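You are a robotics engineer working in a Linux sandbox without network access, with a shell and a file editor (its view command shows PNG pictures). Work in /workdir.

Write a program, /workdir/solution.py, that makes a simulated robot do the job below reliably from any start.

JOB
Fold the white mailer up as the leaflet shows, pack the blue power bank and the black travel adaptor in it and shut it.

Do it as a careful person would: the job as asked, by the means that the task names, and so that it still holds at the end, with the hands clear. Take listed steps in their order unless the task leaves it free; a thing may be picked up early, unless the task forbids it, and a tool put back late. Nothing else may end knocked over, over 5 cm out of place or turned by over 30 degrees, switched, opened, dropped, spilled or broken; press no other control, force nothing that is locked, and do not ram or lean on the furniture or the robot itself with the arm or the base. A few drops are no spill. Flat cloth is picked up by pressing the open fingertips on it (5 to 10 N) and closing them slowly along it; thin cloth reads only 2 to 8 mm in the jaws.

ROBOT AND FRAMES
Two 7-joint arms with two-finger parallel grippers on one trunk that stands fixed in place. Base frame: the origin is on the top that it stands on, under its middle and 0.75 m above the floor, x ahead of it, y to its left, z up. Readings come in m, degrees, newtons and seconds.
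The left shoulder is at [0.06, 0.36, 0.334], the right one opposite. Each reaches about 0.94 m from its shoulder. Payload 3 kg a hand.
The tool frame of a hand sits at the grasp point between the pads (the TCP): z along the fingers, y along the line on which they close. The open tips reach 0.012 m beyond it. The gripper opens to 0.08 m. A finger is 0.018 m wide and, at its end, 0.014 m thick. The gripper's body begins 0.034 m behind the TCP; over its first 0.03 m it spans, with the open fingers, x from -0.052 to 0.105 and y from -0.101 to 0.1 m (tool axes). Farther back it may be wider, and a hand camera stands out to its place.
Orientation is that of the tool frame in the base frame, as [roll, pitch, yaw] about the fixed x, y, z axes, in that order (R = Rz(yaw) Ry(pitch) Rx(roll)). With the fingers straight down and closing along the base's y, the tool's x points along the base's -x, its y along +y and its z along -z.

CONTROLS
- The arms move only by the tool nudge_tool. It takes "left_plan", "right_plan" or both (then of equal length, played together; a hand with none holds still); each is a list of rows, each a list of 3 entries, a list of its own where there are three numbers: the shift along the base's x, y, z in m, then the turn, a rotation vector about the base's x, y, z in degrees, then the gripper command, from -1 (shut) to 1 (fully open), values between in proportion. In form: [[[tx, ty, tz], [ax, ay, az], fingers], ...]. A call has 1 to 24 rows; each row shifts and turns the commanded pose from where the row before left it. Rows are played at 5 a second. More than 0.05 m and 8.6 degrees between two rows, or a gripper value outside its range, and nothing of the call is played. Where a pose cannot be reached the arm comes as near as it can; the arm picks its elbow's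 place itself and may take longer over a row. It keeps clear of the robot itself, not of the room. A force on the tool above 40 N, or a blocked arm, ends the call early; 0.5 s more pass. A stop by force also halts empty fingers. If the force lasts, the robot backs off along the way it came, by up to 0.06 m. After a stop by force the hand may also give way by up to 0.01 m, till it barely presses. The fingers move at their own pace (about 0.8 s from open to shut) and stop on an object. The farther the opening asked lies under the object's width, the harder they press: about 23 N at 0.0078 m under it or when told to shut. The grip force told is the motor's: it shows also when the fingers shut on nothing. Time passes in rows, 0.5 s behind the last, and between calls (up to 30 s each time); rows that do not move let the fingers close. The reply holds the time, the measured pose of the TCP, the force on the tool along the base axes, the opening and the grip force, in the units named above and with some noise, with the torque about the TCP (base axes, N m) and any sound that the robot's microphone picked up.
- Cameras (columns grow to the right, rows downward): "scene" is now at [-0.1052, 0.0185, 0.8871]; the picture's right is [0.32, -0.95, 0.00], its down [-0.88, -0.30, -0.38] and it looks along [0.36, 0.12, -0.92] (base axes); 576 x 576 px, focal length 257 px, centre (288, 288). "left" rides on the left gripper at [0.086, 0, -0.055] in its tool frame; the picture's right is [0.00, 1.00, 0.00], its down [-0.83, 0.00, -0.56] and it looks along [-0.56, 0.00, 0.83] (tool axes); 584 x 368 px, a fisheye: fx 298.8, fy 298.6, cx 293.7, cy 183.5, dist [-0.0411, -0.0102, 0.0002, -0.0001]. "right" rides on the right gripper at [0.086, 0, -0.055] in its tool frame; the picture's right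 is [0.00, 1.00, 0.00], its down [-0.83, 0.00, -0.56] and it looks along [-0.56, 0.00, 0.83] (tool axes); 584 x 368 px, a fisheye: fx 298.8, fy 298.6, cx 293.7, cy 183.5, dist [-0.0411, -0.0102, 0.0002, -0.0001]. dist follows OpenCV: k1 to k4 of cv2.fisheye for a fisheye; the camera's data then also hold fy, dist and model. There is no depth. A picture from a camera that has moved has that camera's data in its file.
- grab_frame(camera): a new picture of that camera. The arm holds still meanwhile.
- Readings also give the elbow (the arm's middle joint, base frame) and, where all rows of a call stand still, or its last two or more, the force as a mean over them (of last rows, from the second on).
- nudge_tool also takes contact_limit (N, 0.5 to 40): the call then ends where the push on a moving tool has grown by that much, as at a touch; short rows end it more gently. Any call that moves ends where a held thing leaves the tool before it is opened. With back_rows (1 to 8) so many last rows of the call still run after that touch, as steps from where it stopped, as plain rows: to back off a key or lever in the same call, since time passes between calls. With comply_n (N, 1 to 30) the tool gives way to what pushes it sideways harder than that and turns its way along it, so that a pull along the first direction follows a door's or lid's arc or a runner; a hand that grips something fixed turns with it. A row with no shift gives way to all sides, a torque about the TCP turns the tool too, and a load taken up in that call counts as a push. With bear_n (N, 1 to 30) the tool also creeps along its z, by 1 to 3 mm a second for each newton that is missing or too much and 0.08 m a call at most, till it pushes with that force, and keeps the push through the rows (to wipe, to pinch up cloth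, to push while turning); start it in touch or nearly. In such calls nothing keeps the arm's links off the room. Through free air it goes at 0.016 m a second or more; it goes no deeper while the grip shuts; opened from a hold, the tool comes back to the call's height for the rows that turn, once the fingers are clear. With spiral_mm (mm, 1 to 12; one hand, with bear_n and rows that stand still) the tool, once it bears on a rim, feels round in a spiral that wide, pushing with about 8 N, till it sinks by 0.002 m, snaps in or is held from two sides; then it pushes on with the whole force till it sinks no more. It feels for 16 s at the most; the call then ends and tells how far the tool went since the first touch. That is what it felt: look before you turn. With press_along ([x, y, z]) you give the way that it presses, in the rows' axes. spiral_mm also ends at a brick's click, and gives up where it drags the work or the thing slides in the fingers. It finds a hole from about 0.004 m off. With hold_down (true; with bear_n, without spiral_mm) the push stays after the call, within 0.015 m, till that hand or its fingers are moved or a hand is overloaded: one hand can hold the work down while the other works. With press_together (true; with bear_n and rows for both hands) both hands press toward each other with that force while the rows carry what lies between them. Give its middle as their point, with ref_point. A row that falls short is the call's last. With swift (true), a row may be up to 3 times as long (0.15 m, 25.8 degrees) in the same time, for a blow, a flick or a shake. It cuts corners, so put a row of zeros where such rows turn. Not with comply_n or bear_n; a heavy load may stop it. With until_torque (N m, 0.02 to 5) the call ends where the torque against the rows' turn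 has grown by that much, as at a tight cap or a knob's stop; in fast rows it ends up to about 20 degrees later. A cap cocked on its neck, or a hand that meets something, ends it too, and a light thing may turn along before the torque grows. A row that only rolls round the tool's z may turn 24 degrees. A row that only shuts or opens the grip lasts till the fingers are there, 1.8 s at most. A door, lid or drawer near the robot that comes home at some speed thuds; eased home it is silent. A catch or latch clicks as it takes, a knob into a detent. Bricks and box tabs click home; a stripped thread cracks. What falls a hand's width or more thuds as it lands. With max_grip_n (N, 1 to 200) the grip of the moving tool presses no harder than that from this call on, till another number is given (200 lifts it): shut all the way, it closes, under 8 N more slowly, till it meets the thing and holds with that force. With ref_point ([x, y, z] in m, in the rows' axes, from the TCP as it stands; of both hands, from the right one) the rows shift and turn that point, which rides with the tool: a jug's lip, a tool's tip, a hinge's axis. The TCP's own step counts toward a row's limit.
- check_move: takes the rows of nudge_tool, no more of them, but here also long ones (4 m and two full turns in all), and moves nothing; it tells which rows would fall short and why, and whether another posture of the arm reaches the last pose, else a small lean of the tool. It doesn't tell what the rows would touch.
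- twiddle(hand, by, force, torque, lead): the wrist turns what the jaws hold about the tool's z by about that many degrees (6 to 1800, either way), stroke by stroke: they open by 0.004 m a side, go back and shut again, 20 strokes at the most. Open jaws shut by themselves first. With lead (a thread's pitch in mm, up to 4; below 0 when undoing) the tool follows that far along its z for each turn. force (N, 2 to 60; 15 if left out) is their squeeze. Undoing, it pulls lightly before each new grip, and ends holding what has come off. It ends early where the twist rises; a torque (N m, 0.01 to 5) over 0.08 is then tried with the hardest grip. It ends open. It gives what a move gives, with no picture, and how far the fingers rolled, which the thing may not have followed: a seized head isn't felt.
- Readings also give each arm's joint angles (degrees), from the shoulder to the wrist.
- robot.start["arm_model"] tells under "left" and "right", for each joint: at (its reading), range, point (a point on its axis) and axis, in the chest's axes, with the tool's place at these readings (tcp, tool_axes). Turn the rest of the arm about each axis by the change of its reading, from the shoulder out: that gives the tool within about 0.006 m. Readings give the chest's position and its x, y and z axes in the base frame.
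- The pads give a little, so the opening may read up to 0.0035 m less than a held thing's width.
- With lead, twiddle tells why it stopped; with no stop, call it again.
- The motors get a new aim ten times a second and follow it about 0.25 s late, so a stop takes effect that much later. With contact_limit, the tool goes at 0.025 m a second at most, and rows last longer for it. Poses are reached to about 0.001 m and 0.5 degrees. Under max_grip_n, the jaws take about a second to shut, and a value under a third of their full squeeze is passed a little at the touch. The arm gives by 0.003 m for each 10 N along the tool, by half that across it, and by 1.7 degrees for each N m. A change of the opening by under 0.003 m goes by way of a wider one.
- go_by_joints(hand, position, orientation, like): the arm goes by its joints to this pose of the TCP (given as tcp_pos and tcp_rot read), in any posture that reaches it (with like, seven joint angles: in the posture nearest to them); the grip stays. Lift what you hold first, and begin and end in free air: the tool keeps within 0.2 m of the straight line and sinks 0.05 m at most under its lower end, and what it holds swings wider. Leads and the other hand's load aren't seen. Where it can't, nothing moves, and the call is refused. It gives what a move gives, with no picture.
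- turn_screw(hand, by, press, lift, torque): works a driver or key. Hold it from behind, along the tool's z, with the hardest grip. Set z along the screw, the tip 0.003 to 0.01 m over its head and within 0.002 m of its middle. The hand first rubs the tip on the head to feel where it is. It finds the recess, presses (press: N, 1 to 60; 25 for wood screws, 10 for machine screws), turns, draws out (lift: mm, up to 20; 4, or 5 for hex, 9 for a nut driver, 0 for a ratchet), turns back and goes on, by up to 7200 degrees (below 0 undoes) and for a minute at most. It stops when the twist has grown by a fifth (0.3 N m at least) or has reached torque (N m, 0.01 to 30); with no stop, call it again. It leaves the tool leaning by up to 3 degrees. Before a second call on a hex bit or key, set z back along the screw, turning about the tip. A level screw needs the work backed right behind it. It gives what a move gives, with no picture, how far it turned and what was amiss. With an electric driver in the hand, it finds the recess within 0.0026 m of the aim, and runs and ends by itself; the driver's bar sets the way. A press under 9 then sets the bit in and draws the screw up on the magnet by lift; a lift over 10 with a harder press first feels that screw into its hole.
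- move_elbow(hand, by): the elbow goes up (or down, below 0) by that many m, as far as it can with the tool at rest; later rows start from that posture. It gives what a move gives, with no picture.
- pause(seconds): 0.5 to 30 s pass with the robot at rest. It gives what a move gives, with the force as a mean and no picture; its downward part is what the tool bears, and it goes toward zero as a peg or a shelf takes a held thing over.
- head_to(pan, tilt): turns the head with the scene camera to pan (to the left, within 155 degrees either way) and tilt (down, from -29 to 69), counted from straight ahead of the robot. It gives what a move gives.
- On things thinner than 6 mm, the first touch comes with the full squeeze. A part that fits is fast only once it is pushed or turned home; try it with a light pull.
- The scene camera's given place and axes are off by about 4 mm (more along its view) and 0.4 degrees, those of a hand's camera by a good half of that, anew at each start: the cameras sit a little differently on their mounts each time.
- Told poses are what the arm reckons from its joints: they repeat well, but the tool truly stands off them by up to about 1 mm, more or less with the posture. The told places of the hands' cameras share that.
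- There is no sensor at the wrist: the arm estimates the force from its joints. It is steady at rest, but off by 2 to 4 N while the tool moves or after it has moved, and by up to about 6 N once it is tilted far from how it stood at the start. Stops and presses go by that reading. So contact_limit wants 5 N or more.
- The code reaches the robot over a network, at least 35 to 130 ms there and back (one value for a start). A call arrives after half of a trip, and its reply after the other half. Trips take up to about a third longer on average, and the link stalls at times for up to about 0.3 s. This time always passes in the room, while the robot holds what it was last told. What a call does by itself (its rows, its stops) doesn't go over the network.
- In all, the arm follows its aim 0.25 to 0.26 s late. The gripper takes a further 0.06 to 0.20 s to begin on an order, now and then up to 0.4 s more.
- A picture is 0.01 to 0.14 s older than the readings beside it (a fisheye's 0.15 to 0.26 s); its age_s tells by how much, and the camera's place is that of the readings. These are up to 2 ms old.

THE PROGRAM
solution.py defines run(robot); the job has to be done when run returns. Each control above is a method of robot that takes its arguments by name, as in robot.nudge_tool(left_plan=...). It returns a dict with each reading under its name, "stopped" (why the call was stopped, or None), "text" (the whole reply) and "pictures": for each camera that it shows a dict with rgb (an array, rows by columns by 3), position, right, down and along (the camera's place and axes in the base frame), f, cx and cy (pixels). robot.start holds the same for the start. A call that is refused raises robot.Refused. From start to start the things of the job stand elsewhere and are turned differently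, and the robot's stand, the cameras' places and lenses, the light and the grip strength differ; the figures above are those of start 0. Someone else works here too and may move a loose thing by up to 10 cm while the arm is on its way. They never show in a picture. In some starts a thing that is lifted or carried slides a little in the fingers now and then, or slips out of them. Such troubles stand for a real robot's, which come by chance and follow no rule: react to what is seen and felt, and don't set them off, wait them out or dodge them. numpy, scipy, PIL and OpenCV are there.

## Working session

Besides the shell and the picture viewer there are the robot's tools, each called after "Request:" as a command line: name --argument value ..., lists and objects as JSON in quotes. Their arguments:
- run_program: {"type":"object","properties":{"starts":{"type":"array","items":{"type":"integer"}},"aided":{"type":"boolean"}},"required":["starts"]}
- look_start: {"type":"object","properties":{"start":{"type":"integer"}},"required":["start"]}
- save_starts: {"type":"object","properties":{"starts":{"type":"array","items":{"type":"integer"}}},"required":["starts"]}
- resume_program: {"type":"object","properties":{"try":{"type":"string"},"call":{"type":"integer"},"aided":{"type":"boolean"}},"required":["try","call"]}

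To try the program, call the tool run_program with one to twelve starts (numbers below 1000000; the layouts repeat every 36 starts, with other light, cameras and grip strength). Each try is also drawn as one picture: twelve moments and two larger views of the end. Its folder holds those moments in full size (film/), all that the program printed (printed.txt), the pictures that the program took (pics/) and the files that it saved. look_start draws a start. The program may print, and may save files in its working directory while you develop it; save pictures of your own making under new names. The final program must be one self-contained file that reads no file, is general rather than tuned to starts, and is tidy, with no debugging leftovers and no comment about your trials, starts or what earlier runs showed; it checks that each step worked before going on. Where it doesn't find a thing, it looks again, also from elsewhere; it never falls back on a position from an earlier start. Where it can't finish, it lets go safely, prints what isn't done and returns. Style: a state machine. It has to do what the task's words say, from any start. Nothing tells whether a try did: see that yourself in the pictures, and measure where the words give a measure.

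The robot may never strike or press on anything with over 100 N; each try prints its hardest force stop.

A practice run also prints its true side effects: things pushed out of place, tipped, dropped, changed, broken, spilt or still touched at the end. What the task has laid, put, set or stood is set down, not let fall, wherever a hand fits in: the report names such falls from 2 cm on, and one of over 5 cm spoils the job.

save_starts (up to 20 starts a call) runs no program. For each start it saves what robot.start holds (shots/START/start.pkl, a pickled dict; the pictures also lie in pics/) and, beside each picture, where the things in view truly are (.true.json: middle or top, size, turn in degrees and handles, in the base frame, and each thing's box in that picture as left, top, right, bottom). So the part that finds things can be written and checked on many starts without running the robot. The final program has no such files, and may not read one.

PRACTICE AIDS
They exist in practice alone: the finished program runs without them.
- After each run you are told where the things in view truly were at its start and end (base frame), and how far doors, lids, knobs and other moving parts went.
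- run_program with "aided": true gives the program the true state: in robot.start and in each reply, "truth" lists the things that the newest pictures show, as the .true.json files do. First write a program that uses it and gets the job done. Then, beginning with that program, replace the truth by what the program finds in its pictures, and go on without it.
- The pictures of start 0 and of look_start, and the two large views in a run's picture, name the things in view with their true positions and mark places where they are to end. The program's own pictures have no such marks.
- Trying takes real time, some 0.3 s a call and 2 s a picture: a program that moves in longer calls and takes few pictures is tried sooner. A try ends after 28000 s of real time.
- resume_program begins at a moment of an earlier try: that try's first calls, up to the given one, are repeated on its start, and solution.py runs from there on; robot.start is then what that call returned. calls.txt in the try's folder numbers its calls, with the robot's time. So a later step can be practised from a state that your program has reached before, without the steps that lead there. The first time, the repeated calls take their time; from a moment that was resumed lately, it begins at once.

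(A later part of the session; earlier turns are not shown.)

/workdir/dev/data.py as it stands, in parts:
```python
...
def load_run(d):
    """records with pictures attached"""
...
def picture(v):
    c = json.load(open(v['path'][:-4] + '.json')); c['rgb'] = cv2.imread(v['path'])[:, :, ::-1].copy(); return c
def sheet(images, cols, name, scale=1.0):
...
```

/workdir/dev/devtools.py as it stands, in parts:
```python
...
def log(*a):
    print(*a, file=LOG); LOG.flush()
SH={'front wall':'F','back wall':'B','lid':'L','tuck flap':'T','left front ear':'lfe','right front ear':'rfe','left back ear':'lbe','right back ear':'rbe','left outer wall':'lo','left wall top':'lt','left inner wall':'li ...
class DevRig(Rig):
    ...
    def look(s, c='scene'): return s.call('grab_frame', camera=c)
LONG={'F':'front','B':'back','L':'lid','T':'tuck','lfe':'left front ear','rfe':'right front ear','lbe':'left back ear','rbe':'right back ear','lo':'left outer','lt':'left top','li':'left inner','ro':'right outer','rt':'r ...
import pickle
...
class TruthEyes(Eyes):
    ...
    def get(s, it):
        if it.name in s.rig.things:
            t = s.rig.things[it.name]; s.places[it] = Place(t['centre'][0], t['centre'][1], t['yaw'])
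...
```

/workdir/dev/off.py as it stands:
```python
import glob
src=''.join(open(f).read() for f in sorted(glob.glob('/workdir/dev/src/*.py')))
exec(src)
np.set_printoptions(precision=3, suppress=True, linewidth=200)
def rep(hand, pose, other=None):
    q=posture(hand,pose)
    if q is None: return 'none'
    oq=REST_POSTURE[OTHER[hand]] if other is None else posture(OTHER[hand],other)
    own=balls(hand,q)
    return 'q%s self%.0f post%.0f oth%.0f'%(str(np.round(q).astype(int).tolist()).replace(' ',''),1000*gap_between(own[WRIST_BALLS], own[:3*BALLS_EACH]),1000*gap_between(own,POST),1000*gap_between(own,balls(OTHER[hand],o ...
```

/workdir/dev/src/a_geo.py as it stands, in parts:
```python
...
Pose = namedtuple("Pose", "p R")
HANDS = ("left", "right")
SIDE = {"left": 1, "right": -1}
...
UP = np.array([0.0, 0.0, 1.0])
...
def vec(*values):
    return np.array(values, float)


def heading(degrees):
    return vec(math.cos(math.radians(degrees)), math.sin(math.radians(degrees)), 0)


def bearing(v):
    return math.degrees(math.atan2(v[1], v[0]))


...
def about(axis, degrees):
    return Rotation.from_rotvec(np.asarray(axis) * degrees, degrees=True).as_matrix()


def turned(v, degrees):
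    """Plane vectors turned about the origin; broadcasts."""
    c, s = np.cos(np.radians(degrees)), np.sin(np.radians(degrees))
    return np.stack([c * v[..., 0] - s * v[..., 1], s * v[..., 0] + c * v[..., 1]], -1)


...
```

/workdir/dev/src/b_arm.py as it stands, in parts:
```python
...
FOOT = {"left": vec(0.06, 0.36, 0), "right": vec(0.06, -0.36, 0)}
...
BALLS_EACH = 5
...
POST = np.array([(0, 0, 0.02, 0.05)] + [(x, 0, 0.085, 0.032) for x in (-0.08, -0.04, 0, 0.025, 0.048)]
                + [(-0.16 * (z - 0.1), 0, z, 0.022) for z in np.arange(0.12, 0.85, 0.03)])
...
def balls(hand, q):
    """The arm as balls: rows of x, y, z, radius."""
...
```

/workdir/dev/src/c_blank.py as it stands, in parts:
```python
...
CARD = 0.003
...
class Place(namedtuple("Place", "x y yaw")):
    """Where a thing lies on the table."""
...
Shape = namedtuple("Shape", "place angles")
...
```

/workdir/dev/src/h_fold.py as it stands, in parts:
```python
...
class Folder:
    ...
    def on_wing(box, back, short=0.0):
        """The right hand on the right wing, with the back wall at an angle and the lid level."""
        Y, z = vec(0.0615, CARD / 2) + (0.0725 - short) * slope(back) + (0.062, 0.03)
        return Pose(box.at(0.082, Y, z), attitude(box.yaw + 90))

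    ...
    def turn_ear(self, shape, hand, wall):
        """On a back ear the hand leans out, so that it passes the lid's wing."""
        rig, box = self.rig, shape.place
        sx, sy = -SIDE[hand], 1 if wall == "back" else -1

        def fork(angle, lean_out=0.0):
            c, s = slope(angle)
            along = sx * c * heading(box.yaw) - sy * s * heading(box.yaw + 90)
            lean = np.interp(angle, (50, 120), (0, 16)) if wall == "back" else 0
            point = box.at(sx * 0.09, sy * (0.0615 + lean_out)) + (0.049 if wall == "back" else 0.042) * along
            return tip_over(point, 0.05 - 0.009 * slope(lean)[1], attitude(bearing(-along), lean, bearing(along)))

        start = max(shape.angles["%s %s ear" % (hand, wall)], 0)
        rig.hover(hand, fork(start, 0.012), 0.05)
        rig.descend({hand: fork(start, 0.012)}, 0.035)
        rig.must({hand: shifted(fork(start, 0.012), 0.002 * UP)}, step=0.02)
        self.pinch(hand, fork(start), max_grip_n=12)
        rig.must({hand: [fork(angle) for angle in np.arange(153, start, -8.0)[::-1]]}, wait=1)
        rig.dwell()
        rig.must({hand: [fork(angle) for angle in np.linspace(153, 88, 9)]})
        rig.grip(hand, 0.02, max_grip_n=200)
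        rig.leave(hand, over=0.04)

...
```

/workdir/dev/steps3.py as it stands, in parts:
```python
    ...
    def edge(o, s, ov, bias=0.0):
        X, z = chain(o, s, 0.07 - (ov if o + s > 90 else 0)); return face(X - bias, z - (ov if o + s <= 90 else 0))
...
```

View /workdir/tmp/b.png

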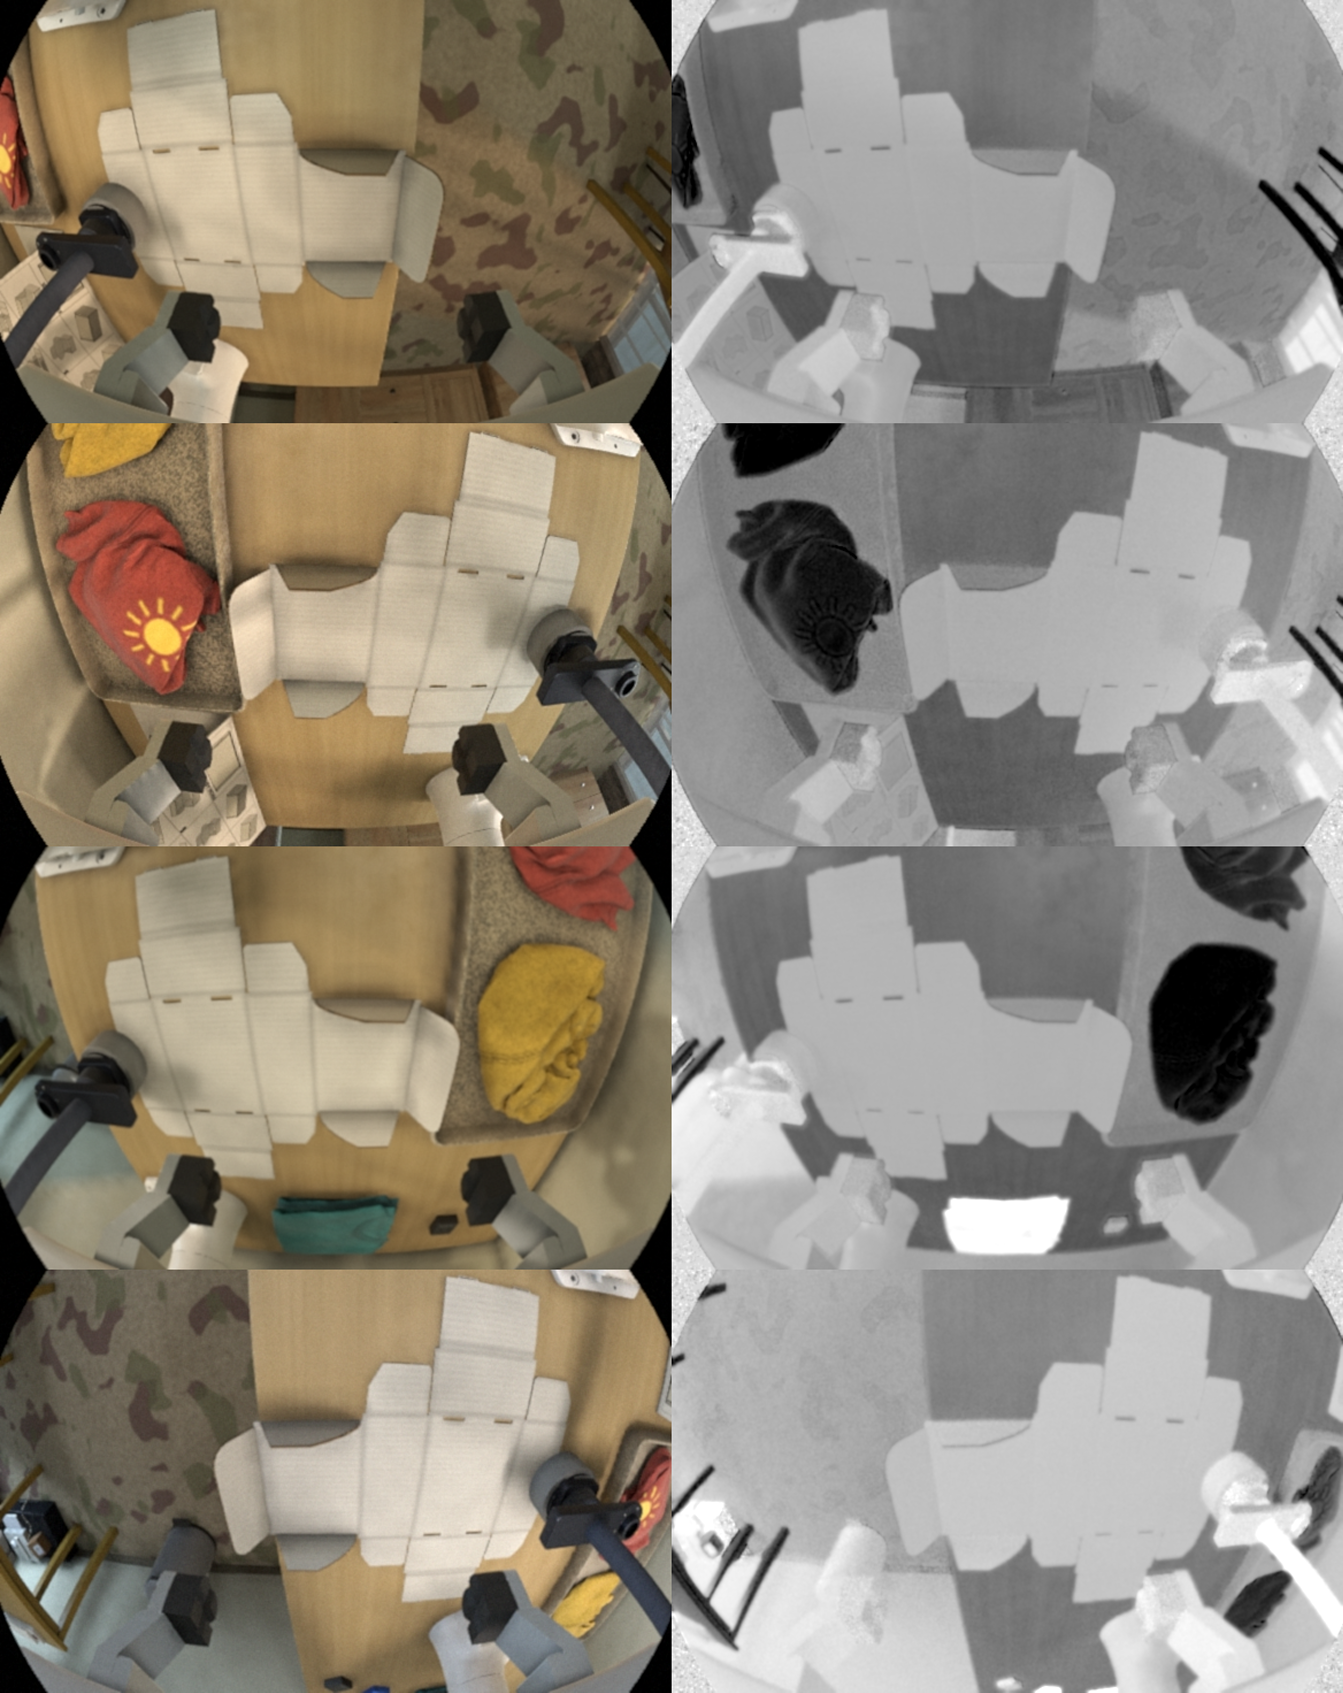

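```bash
cd /workdir/dev/src; cat > d1_view.py <<'E'


# ---------------------------------------------------------------------------- pictures

FOOT_BALLS = np.array([(FOOT[hand][0] + x, FOOT[hand][1] + y, z, radius) for hand in HANDS for x, y, z, radius in (
    (0, 0, 0.03, 0.085), (-0.06, 0.035, 0.02, 0.065), (-0.06, -0.035, 0.02, 0.065), (-0.115, 0.045, 0.01, 0.05),
    (-0.115, -0.045, 0.01, 0.05), (-0.08, 0, 0.06, 0.06))])


def finger_balls(pose, gap):
    points = np.array([(0, side * (gap / 2 + y), z) for side in (-1, 1)
                       for y, z in ((0.007, 0.005), (0.008, -0.008), (0.016, -0.02), (0.024, -0.03), (0.02, -0.042))])
    return np.c_[points @ pose.R.T + pose.p, np.full(len(points), 0.013)]


class View:
    """A picture with its camera, and a mask of the pixels that show the robot."""

    def __init__(self, camera, picture, arms, mount):
        """arms gives the joints, pose and gap of each hand; mount is the camera's shared correction, shift and turn."""
        self.camera, self.picture, self.mount = camera, picture, mount
        self.rgb = cv2.GaussianBlur(np.asarray(picture["rgb"], np.float32), (0, 0), 0.7) + 6
        logs = np.log(self.rgb)
        self.blueness = logs[..., 2] - logs[..., 0]
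        self.greenness = logs[..., 1] - (logs[..., 0] + logs[..., 2]) / 2
        self.brightness = np.log(self.rgb.mean(2))
        self.whiteness = self.blueness + 0.5 * logs[..., 2]
        self.size = self.blueness.shape[::-1]
        self.clear = self.clear_of_robot(arms)

    def frame(self, change=0.0):
        """The camera's place, and its axes as rows."""
        axes = np.array([self.picture[name] for name in ("right", "down", "along")])
        mount = self.mount + change
        return vec(*self.picture["position"]) + mount[:3] @ axes, about(mount[3:], 1).T @ axes

    def lens(self, angle):
        """The distance from the picture's centre, in focal lengths, of a ray at that angle to the axis."""
        if "dist" not in self.picture:
            return np.tan(np.minimum(angle, 1.4))
        angle = np.minimum(angle, 1.5)
        return angle * (1 + angle ** 2 * np.polyval(self.picture["dist"][::-1], angle ** 2))

    def project(self, points, change=0.0):
        position, axes = self.frame(change)
        x, y, z = np.moveaxis((points - position) @ axes.T, -1, 0)
        radius = np.hypot(x, y) + 1e-9
        scale, c = self.lens(np.arctan2(radius, z)) / radius, self.picture
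        return np.stack([c["f"] * x * scale + c["cx"], c.get("fy", c["f"]) * y * scale + c["cy"]], -1) - 0.5

    def rays(self, pixels):
        c = self.picture
        x, y = (pixels[..., 0] + 0.5 - c["cx"]) / c["f"], (pixels[..., 1] + 0.5 - c["cy"]) / c.get("fy", c["f"])
        radius, angles = np.hypot(x, y) + 1e-9, np.linspace(0, 1.4, 400)
        angle = np.interp(radius, self.lens(angles), angles)
        return np.stack([np.sin(angle) * x / radius, np.sin(angle) * y / radius, np.cos(angle)], -1) @ self.frame()[1]

    def on_plane(self, pixels, height):
        position, rays = self.frame()[0], self.rays(pixels)
        return position + rays * ((height - position[2]) / np.minimum(rays[..., 2:], -0.05))

    def clear_of_robot(self, arms):
        parts = [POST[POST[:, 2] < (0.7 if self.camera == "scene" else 1)], FOOT_BALLS]
        for hand, (joints, pose, gap) in arms.items():
            body = balls(hand, joints) + (0, 0, 0, 0.006)
            parts += [body[:6 * BALLS_EACH] if hand == self.camera else body, finger_balls(pose, gap)]
        parts = np.vstack(parts)
        pixels = np.moveaxis(np.indices((self.size[1] // 4, self.size[0] // 4))[::-1], 0, -1) * 4 + 1.5
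        offsets = parts[:, :3] - self.frame()[0]
        limits = np.sqrt(np.maximum((offsets ** 2).sum(1) - parts[:, 3] ** 2, 1e-6))
        clear = (self.rays(pixels) @ offsets.T < limits).all(-1)
        if self.camera != "scene":
            clear &= (np.linalg.norm(pixels - vec(*self.size) / 2, axis=-1) < 280) & (pixels[..., 1] < 0.87 * self.size[1])
        clear = cv2.resize(clear.astype(np.uint8), self.size, interpolation=cv2.INTER_NEAREST)
        return cv2.erode(clear, np.ones((5, 5), np.uint8), borderValue=0).astype(np.float32)

    @staticmethod
    def sample(image, pixels):
        flat = pixels.reshape(-1, 2).astype(np.float32)
        rows = np.concatenate([flat, np.zeros((-len(flat) % 1024, 2), np.float32)]).reshape(-1, 1024, 2)
        return cv2.remap(image, rows, None, cv2.INTER_LINEAR).ravel()[:len(flat)].reshape(pixels.shape[:-1])

    def shows(self, pixels):
        return self.sample(self.clear, pixels) > 0.5
E
cat > d2_model.py <<'E'


# ---------------------------------------------------------------------------- the mailer as hinged panels

def panel_table():
    """For each panel, in the flat blank: its parent, the way out from its hinge, the hinge's distance, its corners."""
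    def whole(*half):
        return list(half) + [(-X, Y) for X, Y in half[::-1]]

    table = {"bottom": (None, (0, 0), 0, whole((0.093, -0.0615), (0.093, 0.0615))),
             "front": ("bottom", (0, -1), 0.0615, whole((0.003, -0.124), (0.012, -0.134), (0.09, -0.134), (0.09, -0.0615))),
             "back": ("bottom", (0, 1), 0.0615, whole((0.09, 0.0615), (0.09, 0.134))),
             "lid": ("back", (0, 1), 0.134, whole((0.082, 0.134), (0.082, 0.254))),
             "tuck": ("lid", (0, 1), 0.254, whole((0.0765, 0.254), (0.0765, 0.298), (0.071, 0.312), (0.057, 0.319)))}
    ear = [(0.09, 0.0645), (0.146, 0.0655), (0.146, 0.116), (0.121, 0.13), (0.09, 0.132)]
    wing = [(0.082, 0.137), (0.093, 0.138), (0.105, 0.144), (0.121, 0.157), (0.133, 0.17), (0.145, 0.187),
            (0.145, 0.224), (0.082, 0.246)]
    for hand in HANDS:
        for name, parent, hinge, corners in (
                ("wing", "lid", 0.082, wing), ("back ear", "back", 0.09, ear),
                ("front ear", "front", 0.09, [(X, -Y) for X, Y in ear[::-1]]),
                ("outer", "bottom", 0.093, [(0.093, -0.0628), (0.166, -0.0628), (0.166, 0.0628), (0.093, 0.0628)]),
                ("top", hand + " outer", 0.166, [(0.166, -0.0588), (0.173, -0.0588), (0.173, 0.0588), (0.166, 0.0588)]),
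                ("inner", hand + " top", 0.173, [(0.173, -0.0588), (0.243, -0.056), (0.243, 0.056), (0.173, 0.0588)])):
            table[hand + " " + name] = (parent, (-SIDE[hand], 0), hinge,
                                        [(-SIDE[hand] * X, Y) for X, Y in corners][::-SIDE[hand]])
    return table


PANELS = panel_table()
NAMES = list(PANELS)
PARENTS = [NAMES.index(parent) if parent else None for parent, _, _, _ in PANELS.values()]
BOUNDS = np.array([(np.min(corners, 0), np.max(corners, 0)) for _, _, _, corners in PANELS.values()], np.float32)
FLAT = dict.fromkeys(NAMES[1:], 0.0)
Rim = namedtuple("Rim", "panel point outward cut")


def panel_rims():
    """Points along the panels' borders, with the way outward and whether the card is cut or creased there."""
    rows = []
    for index, (name, (_, _, _, corners)) in enumerate(PANELS.items()):
        hinges = [(way, distance) for other, (parent, way, distance, _) in PANELS.items() if parent and name in (other, parent)]
        for a, b in zip(np.array(corners), np.roll(corners, -1, 0)):
            cut = not any(abs(a @ way - distance) + abs(b @ way - distance) < 1e-6 for way, distance in hinges)
            count = round(np.linalg.norm(b - a) / 0.01)
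            rows += [(index, np.r_[a + (b - a) * (k + 0.5) / count, CARD / 2], heading(bearing(b - a) - 90), cut)
                     for k in range(count)]
    return Rim(*map(np.array, zip(*rows)))


RIMS = panel_rims()


def as_state(shape):
    """A shape as numbers: x, y, yaw and the angles, so that panel i turns by entry i + 2."""
    return vec(*shape.place, *(shape.angles[name] for name in NAMES[1:]))


def as_shape(state):
    return Shape(Place(*state[:3].tolist()), dict(zip(NAMES[1:], state[3:].tolist())))


def branch(name):
    """The numbers of the rim points that move with a panel."""
    members = [NAMES.index(name)]
    for index, parent in enumerate(PARENTS):
        members += [index] * (parent in members)
    return np.flatnonzero(np.isin(RIMS.panel, members))


def panel_frames(states):
    """For rows of states: the turn and the shift that take each panel from the flat blank to its place."""
    turns = [Rotation.from_rotvec(states[:, 2:3] * UP, degrees=True).as_matrix()]
    shifts = [np.c_[states[:, :2], np.zeros(len(states))]]
    for index, (_, way, distance, _) in list(enumerate(PANELS.values()))[1:]:
        hinge = vec(way[0] * distance, way[1] * distance, CARD / 2)
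        fold = Rotation.from_rotvec(states[:, index + 2, None] * vec(way[1], -way[0], 0), degrees=True).as_matrix()
        turns.append(turns[PARENTS[index]] @ fold)
        shifts.append(shifts[PARENTS[index]] + (turns[PARENTS[index]] - turns[-1]) @ hinge)
    return np.stack(turns, 1), np.stack(shifts, 1)


def rim_points(view, frames, chosen):
    """Where the rim of the card's face toward the camera lies, with its way along and its way outward."""
    turns, shifts = (part[:, RIMS.panel[chosen]] for part in frames)
    points = (turns @ RIMS.point[chosen, :, None])[..., 0] + shifts
    outward, normals = (turns @ RIMS.outward[chosen, :, None])[..., 0], turns[..., 2]
    toward = view.frame()[0] - points
    facing = (normals * toward).sum(-1) / np.linalg.norm(toward, axis=-1)
    return points + CARD / 2 * np.sign(facing)[..., None] * normals, np.cross(normals, outward), outward, facing


def rim_pixels(view, frames, chosen):
    """Rim points in a picture, the way outward there, and whether white card has to end there visibly."""
    points, along, outward, facing = rim_points(view, frames, chosen)
    pixels = view.project(points)
    across = turned(view.project(points + 0.001 * along) - pixels, 90) * np.sign(facing)[..., None]
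    across /= np.linalg.norm(across, axis=-1, keepdims=True) + 1e-9
    eye = view.frame()[0]
    reach = (points + 0.0035 * outward - eye).astype(np.float32)
    distance = np.linalg.norm(reach, axis=-1)
    local_eye = ((eye - frames[1])[:, :, None] @ frames[0]).astype(np.float32) - np.float32(CARD / 2) * UP.astype(np.float32)
    local_ray = reach[:, None] @ frames[0].astype(np.float32)
    share = -local_eye[..., 2] / np.where(np.abs(local_ray[..., 2]) < 1e-6, 1e-6, local_ray[..., 2])
    hit = (RIMS.panel[chosen] != np.arange(len(NAMES))[:, None]) & (share > 0)
    for axis in (0, 1):
        spot = local_eye[..., axis] + share * local_ray[..., axis]
        hit &= (spot > BOUNDS[:, 0, axis, None] - 0.0015) & (spot < BOUNDS[:, 1, axis, None] + 0.0015)
    hidden = (hit & (share < 1 + 0.005 / distance[:, None])).any(1)
    brown = RIMS.cut[chosen] & ((outward * reach).sum(-1) < -0.3 * distance) & (view.camera != "scene")
    return pixels, across, view.shows(pixels) & ~hidden & (brown | ~hit.any(1)) & (np.abs(facing) > 0.1)


def edge_strength(view, pixels, across, reach):
    """How steeply white falls off outward, at each whole step within reach of the pixels; 1 is a clear edge."""
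    steps = np.arange(-reach - 1, reach + 2, dtype=np.float32)
    values = view.sample(view.whiteness, pixels[..., None, :] + steps[:, None] * across[..., None, :])
    return (values[..., :-2] - values[..., 2:]) / 0.16


def support(views, states, chosen, reach=2):
    """For each state: how many of the edges that it predicts are there, and how many it predicts."""
    frames, found, due = panel_frames(states), 0, 0
    for view in views:
        pixels, across, sharp = rim_pixels(view, frames, chosen)
        strength = np.clip(edge_strength(view, pixels, across, reach), 0, 1)
        nearness = 1 - 0.4 * (np.arange(-reach, reach + 1) / reach) ** 2
        weight = sharp * (0.5 if view.camera == "scene" else 1)
        found, due = found + ((strength * nearness).max(-1) * weight).sum(1), due + weight.sum(1)
    return found, due


def edge_errors(view, state, reach):
    """For the edges found near a state: their rim points, pixels, the way across, their offsets and weights."""
    chosen = np.arange(len(RIMS.panel))
    pixels, across, sharp = (part[0] for part in rim_pixels(view, panel_frames(state[None]), chosen))
    strength = edge_strength(view, pixels, across, reach + 1)
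    before, at, after = strength[:, :-2], strength[:, 1:-1], strength[:, 2:]
    steps = np.arange(-reach, reach + 1)
    merit = np.minimum(at, 1.5) * ((at >= before) & (at > after)) * (1 - 0.6 * (steps / reach) ** 2)
    best = (chosen, merit.argmax(1))
    offsets = steps[best[1]] + 0.5 * (after - before)[best] / np.maximum((2 * at - before - after)[best], 1e-6)
    good = sharp & (merit[best] > 0.3)
    weights = np.minimum(at[best], 1) * np.where(RIMS.cut, 1, 0.4) / (1 + (offsets / (0.4 * reach)) ** 2)
    return chosen[good], pixels[good], across[good], offsets[good], weights[good]


def refine(views, state, reaches=(5, 3, 2, 2), flat=False, cameras=()):
    """Fits a state to the edges near it; the mounts of the cameras named are corrected along with it."""
    count = 3 if flat else len(state)
    units = np.r_[0.001, 0.001, 0.2, np.full(len(state) - 3, 0.5)]
    mount_units = vec(0.001, 0.001, 0.001, 0.1, 0.1, 0.1)
    stiffness = np.r_[np.full(3, 0.01), np.full(count - 3, 0.03), np.full(6 * len(cameras), 0.3)]
    mounts = {view.camera: view.mount for view in views}
    for reach in reaches:
        normal, gradient = np.diag(stiffness), np.zeros(len(stiffness))
        frames = panel_frames(state + np.diag(units)[:count])
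        for view in views:
            chosen, pixels, across, offsets, weights = edge_errors(view, state, reach)
            rows = np.zeros((len(stiffness), len(chosen)))
            rows[:count] = ((view.project(rim_points(view, frames, chosen)[0]) - pixels) * across).sum(-1)
            if view.camera in cameras:
                points = rim_points(view, panel_frames(state[None]), chosen)[0][0]
                first = count + 6 * cameras.index(view.camera)
                rows[first:first + 6] = [((view.project(points, change) - pixels) * across).sum(-1)
                                         for change in np.diag(mount_units)]
            normal += rows * weights @ rows.T
            gradient += rows * weights @ offsets
        for k, camera in enumerate(cameras):
            gradient[count + 6 * k:count + 6 * k + 6] -= 0.3 * mounts[camera] / mount_units
        change = np.linalg.solve(normal, gradient)
        state = state + np.r_[change[:count], np.zeros(len(state) - count)] * units
        for camera, part in zip(cameras, change[count:].reshape(-1, 6)):
            mounts[camera] += part * mount_units
    return state
E
cd /workdir; cat > dev/per.py <<'E'
exec(open('/workdir/dev/off.py').read()); exec(open('/workdir/dev/data.py').read())
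LONG={'F':'front','B':'back','L':'lid','T':'tuck','lfe':'left front ear','rfe':'right front ear','lbe':'left back ear','rbe':'right back ear','lo':'left outer','lt':'left top','li':'left inner','ro':'right outer','rt':'right top','ri':'right inner','lw':'left wing','rw':'right wing'}
SHORT={v:k for k,v in LONG.items()}
import time
def mkviews(r, mounts):
    return [View(v['camera'], picture(v), {h: (vec(*v['joints'][h]), Pose(vec(*v['poses'][h][0]), np.array(v['poses'][h][1])), v['gaps'][h]) for h in HANDS}, mounts[v['camera']]) for v in r['views']]
def newmounts(): return {c: np.zeros(6) for c in ('scene', 'left', 'right')}
def truth(r): return Shape(Place(*r['box']), {v: r['ang'].get(k, 0.0) for k, v in LONG.items()})
def overlay(view, state, z=2, crop=True):
    im = np.array(view.picture['rgb']).copy(); im = (im * (0.55 + 0.45 * view.clear[..., None])).astype(np.uint8)
    im = cv2.resize(im, None, fx=z, fy=z, interpolation=cv2.INTER_CUBIC)
    px, ac, sh = (p[0] for p in rim_pixels(view, panel_frames(state[None]), np.arange(len(RIMS.panel))))
    st = edge_strength(view, px, ac, 2).max(-1)
    for p, a, s, t in zip(px, ac, sh, st):
        if s:
            q = (p + 0.5) * z - 0.5; cv2.line(im, tuple(np.round(q).astype(int)), tuple(np.round(q + 2 * a).astype(int)), (0, 200, 0) if t > 0.5 else (255, 0, 0), 1)
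    if crop:
        lo = np.clip((px.min(0) - 12) * z, 0, None).astype(int); hi = ((px.max(0) + 12) * z).astype(int); im = im[lo[1]:hi[1], lo[0]:hi[0]]
    return im
E
python3 - <<'E'
exec(open('/workdir/dev/per.py').read())
print(len(RIMS.panel))
res={}
for s in (0,1,16,19,24,26,29):
    R=load_run('runs/067_start%d'%s); r=[r for r in R if r['kind']=='mounts'][0]; M=newmounts(); t0=time.time(); V=mkviews(r,M); t1=time.time()
    T=as_state(truth(r)); st=refine(V,T+np.r_[0.004,-0.003,1,np.zeros(16)],(6,4,3),flat=True); e0=st[:3]-T[:3]
    st=refine(V,st,(5,3,2,2),flat=True,cameras=('scene','left','right'))
    print(s,'%.2f %.2f'%(t1-t0,time.time()-t1),e0*(1000,1000,1),(st[:3]-T[:3])*(1000,1000,1),' '.join(str(np.round(M[c]*(1000,1000,1000,1,1,1),1).tolist()).replace(' ','') for c in M), ['%.2f'%np.std(edge_errors(v,st,2)[3]) for v in V])
    for v in V[1:]:
        ch,px,ac,off,w=edge_errors(v,st,3); pts=rim_points(v,panel_frames(st[None]),ch); sc=((v.project(pts[0]+0.001*pts[2])[0]-px)*ac).sum(-1)
        for c,o in zip(ch,off/sc): res.setdefault(c,[]).append(o)
    if s==16: sheet([overlay(V[k],st,2,False)[:736] for k in (0,1,3,6)],2,'b',0.75)
for n in NAMES[:11]:
    print(n,' '.join('%.1f'%np.median(res[c]) for c in np.flatnonzero(RIMS.panel==NAMES.index(n)) if c in res and len(res[c])>4))
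E
```

```text
623
0 0.43 0.14 [1.143 0.058 0.137] [1.858 0.853 0.067] [1.1,-0.1,4.8,0.1,0.2,0.1] [-0.1,-1.2,-2.3,0.1,0.3,-0.2] [0.6,-0.6,8.4,0.2,0.1,0.2] ['0.19', '0.41', '0.62', '0.53', '0.32', '0.64', '0.40']
1 0.54 0.17 [1.094 0.507 0.029] [0.707 1.2   0.009] [0.2,-1.1,1.7,0.2,0.0,0.0] [-1.4,-1.7,0.2,0.0,-0.0,0.1] [1.4,-0.6,6.6,0.0,0.3,-0.2] ['0.16', '0.40', '0.45', '0.45', '0.42', '0.41', '0.45']
16 0.23 0.13 [2.215 0.9   0.027] [ 1.142  0.627 -0.032] [-2.2,1.0,1.0,-0.1,-0.4,-0.1] [-0.5,2.1,2.5,0.0,0.0,-0.1] [3.2,-2.4,3.7,-0.0,0.0,0.2] ['0.20', '0.59', '0.47', '0.54', '0.37', '0.54', '0.34']
19 0.22 0.12 [ 0.8   -0.974 -0.036] [ 0.778 -1.165 -0.024] [1.3,-1.2,5.0,0.2,0.2,-0.1] [-0.4,-0.4,0.8,0.0,-0.2,-0.2] [-2.4,-0.7,6.7,-0.1,-0.1,-0.1] ['0.20', '0.40', '0.48', '0.49', '0.42', '0.41', '0.38']
24 0.23 0.13 [2.161 0.044 0.13 ] [ 2.542  0.783 -0.038] [1.4,-0.5,6.9,0.1,0.2,0.1] [-1.1,-2.5,5.8,-0.0,-0.1,-0.2] [-0.7,0.9,3.3,-0.0,0.0,0.3] ['0.22', '0.51', '0.35', '0.43', '0.45', '0.50', '0.52']
26 0.20 0.13 [ 1.82  -0.405 -0.138] [ 1.776 -0.136 -0.138] [-0.6,-0.7,6.5,0.2,-0.1,0.0] [-0.7,-1.0,3.0,0.1,-0.1,-0.1] [0.6,-0.7,3.0,-0.0,0.2,-0.0] ['0.24', '0.39', '0.50', '0.48', '0.40', '0.36', '0.33']
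29 0.13 0.08 [ 1.242 -0.094  0.077] [ 1.895 -0.069  0.09 ] [-0.7,-0.3,5.4,0.1,-0.1,0.0] [0.8,-0.6,2.0,-0.1,0.2,-0.1] [1.9,0.3,3.0,0.0,-0.1,-0.0] ['0.21', '0.48', '0.42', '0.53', '0.41', '0.49', '0.43']
bottom 
front -0.5 -0.5 -0.4 -0.2 -0.1 -0.2 -0.4 -0.6 -0.6 -0.4 -0.4 -0.2 -0.2 -0.5 -0.2
back 
lid 0.5 -0.0 -0.2 -0.0
tuck 0.8 0.8 0.8 0.8 1.1 0.8 0.6 0.7 -0.0 0.1 0.2 0.0 0.2 0.1 0.1 0.2 0.2 0.1 0.1 0.8 0.7 0.7 1.1 0.5 0.5 0.6 0.4
left wing -0.0 -0.0 -0.1 -0.1 -0.1 -0.2 -0.4 0.1 0.0 0.1 0.1 0.6 0.7 0.7 1.2 1.3 1.2 0.9
left back ear 0.2 0.1 -0.1 0.1 0.1 0.2 0.4 0.4 0.5 0.4 0.5
left front ear 0.5 0.4 0.9 0.7 0.8 0.2 -0.1 -0.2 -0.3 -0.3 -0.4
left outer 0.4 0.6 -0.3 -0.3
left top 0.1 -0.8
left inner 0.2 0.2 0.1 0.2 0.1 0.0 -0.0 -0.2 1.0 0.9 0.3 -0.3 -0.2 -0.2 0.7 1.2 0.7 -0.6 -0.5 -0.4 -0.3 -0.4 -0.5 -0.4 -0.6
```

View /workdir/tmp/b.png

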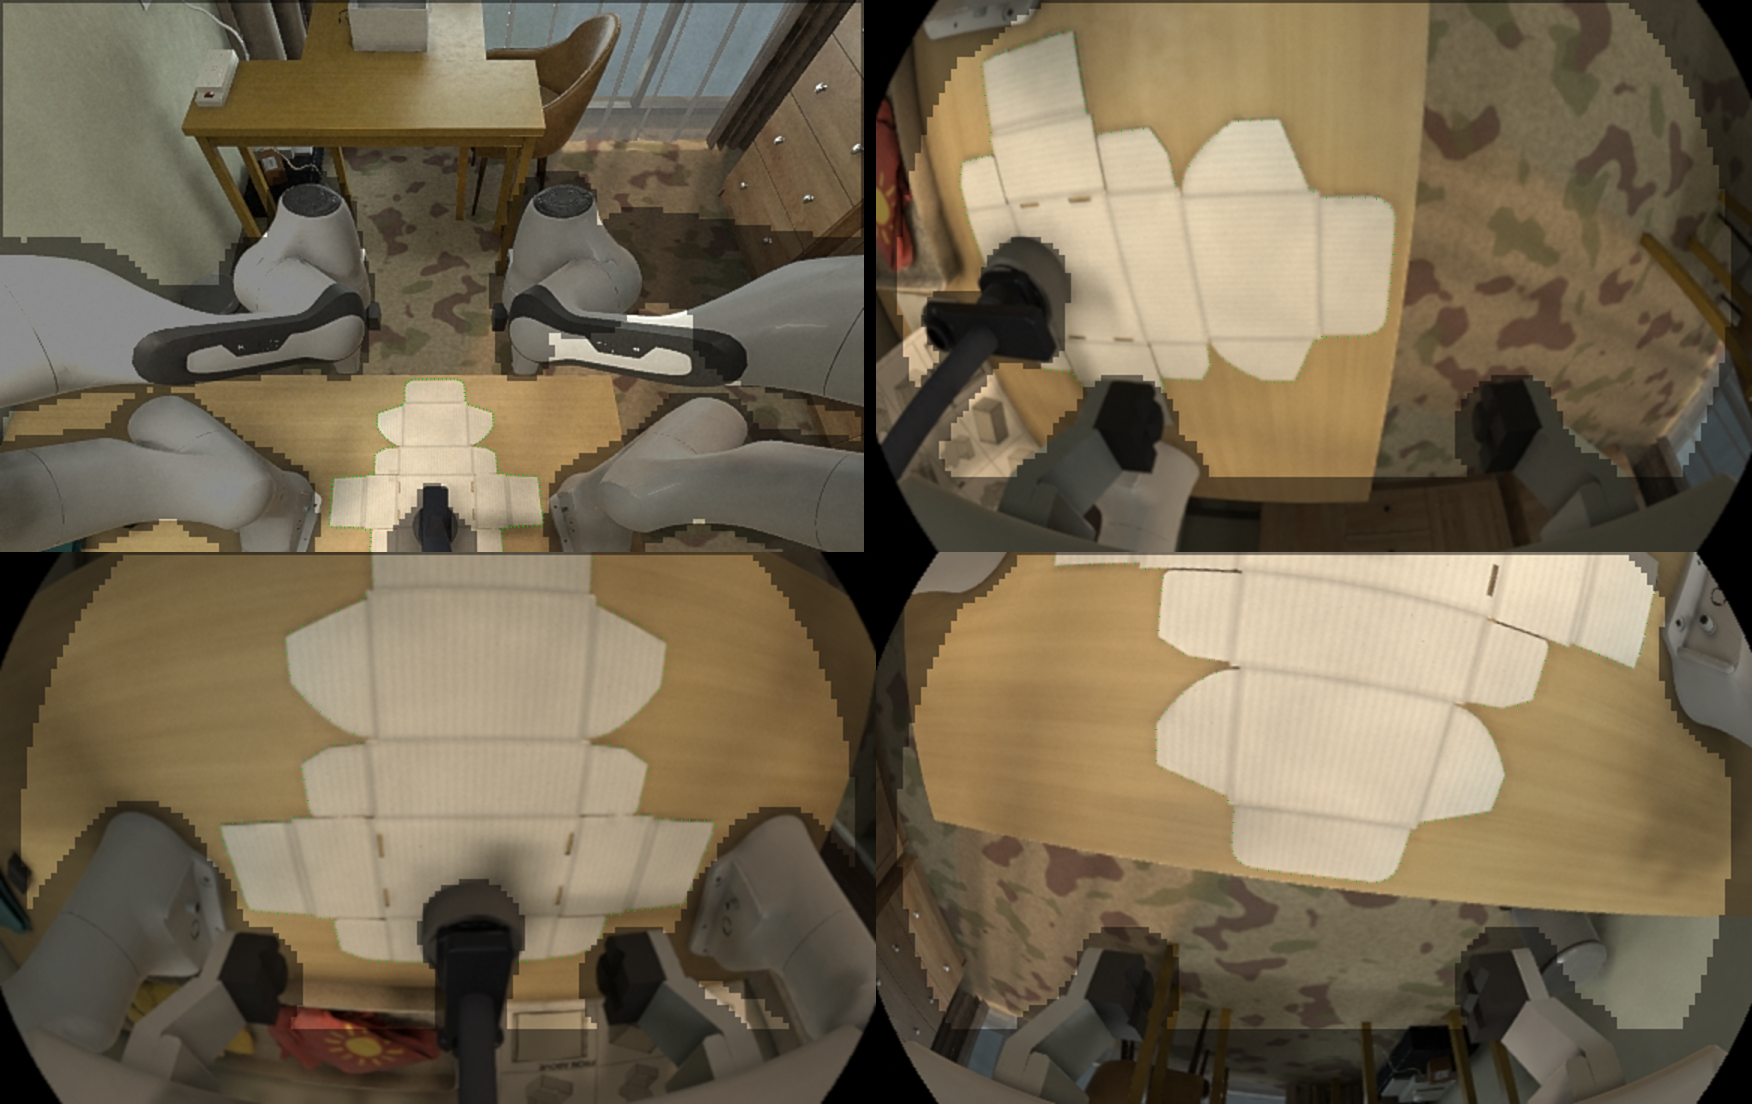

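```bash
cd /workdir; ls; ls dev dev/src; wc -l dev/src/*.py dev/*.py; nproc; free -g
```

```text
__pycache__
dev
pics
runs
shots
solution.py
start0
tmp
dev:
build.sh
cam.py
data.py
devtools.py
e1.py
e10.py
e11.py
e2.py
e3.py
e4.py
e5.py
e6.py
e7.py
e8.py
e9.py
fitcol.py
fold.py
full_truth.py
kin.py
last.sh
lib.py
logs.sh
mk.sh
mock.py
off.py
per.py
push.py
short.sh
src
src_old
steps.py
steps2.py
steps3.py
steps4.py
titems.py
tpush.py
x1.py
x2.py
x3.py
x4.py
x5.py
x6.py
x7.py
x8.py
x9.py
y1.py
y2.py
y3.py
y4.py
y5.py
y6.py
y7.py
y8.py
y9.py
z1.py

dev/src:
a_geo.py
b_arm.py
c_blank.py
d1_view.py
d2_model.py
e_eyes.py
f_items.py
g_slide.py
h_fold.py
i_job.py
    76 dev/src/a_geo.py
   323 dev/src/b_arm.py
   173 dev/src/c_blank.py
    84 dev/src/d1_view.py
   175 dev/src/d2_model.py
   117 dev/src/e_eyes.py
   159 dev/src/f_items.py
    82 dev/src/g_slide.py
   438 dev/src/h_fold.py
   154 dev/src/i_job.py
    13 dev/cam.py
    22 dev/data.py
   131 dev/devtools.py
    17 dev/e1.py
    25 dev/e10.py
    14 dev/e11.py
    15 dev/e2.py
    24 dev/e3.py
    36 dev/e4.py
    32 dev/e5.py
    25 dev/e6.py
    25 dev/e7.py
    30 dev/e8.py
    16 dev/e9.py
    26 dev/fitcol.py
    37 dev/fold.py
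     2 dev/full_truth.py
    30 dev/kin.py
    70 dev/lib.py
    61 dev/mock.py
    10 dev/off.py
    19 dev/per.py
    79 dev/push.py
   106 dev/steps.py
    49 dev/steps2.py
    66 dev/steps3.py
    39 dev/steps4.py
    32 dev/titems.py
    22 dev/tpush.py
    14 dev/x1.py
    49 dev/x2.py
    13 dev/x3.py
    25 dev/x4.py
    56 dev/x5.py
    18 dev/x6.py
    10 dev/x7.py
    10 dev/x8.py
    15 dev/x9.py
    62 dev/y1.py
    60 dev/y2.py
    13 dev/y3.py
    21 dev/y4.py
     8 dev/y5.py
    11 dev/y6.py
    31 dev/y7.py
    17 dev/y8.py
    15 dev/y9.py
    16 dev/z1.py
  3318 total
2
               total        used        free      shared  buff/cache   available
Mem:               3           0           3           0           0           3
Swap:              0           0           0
```

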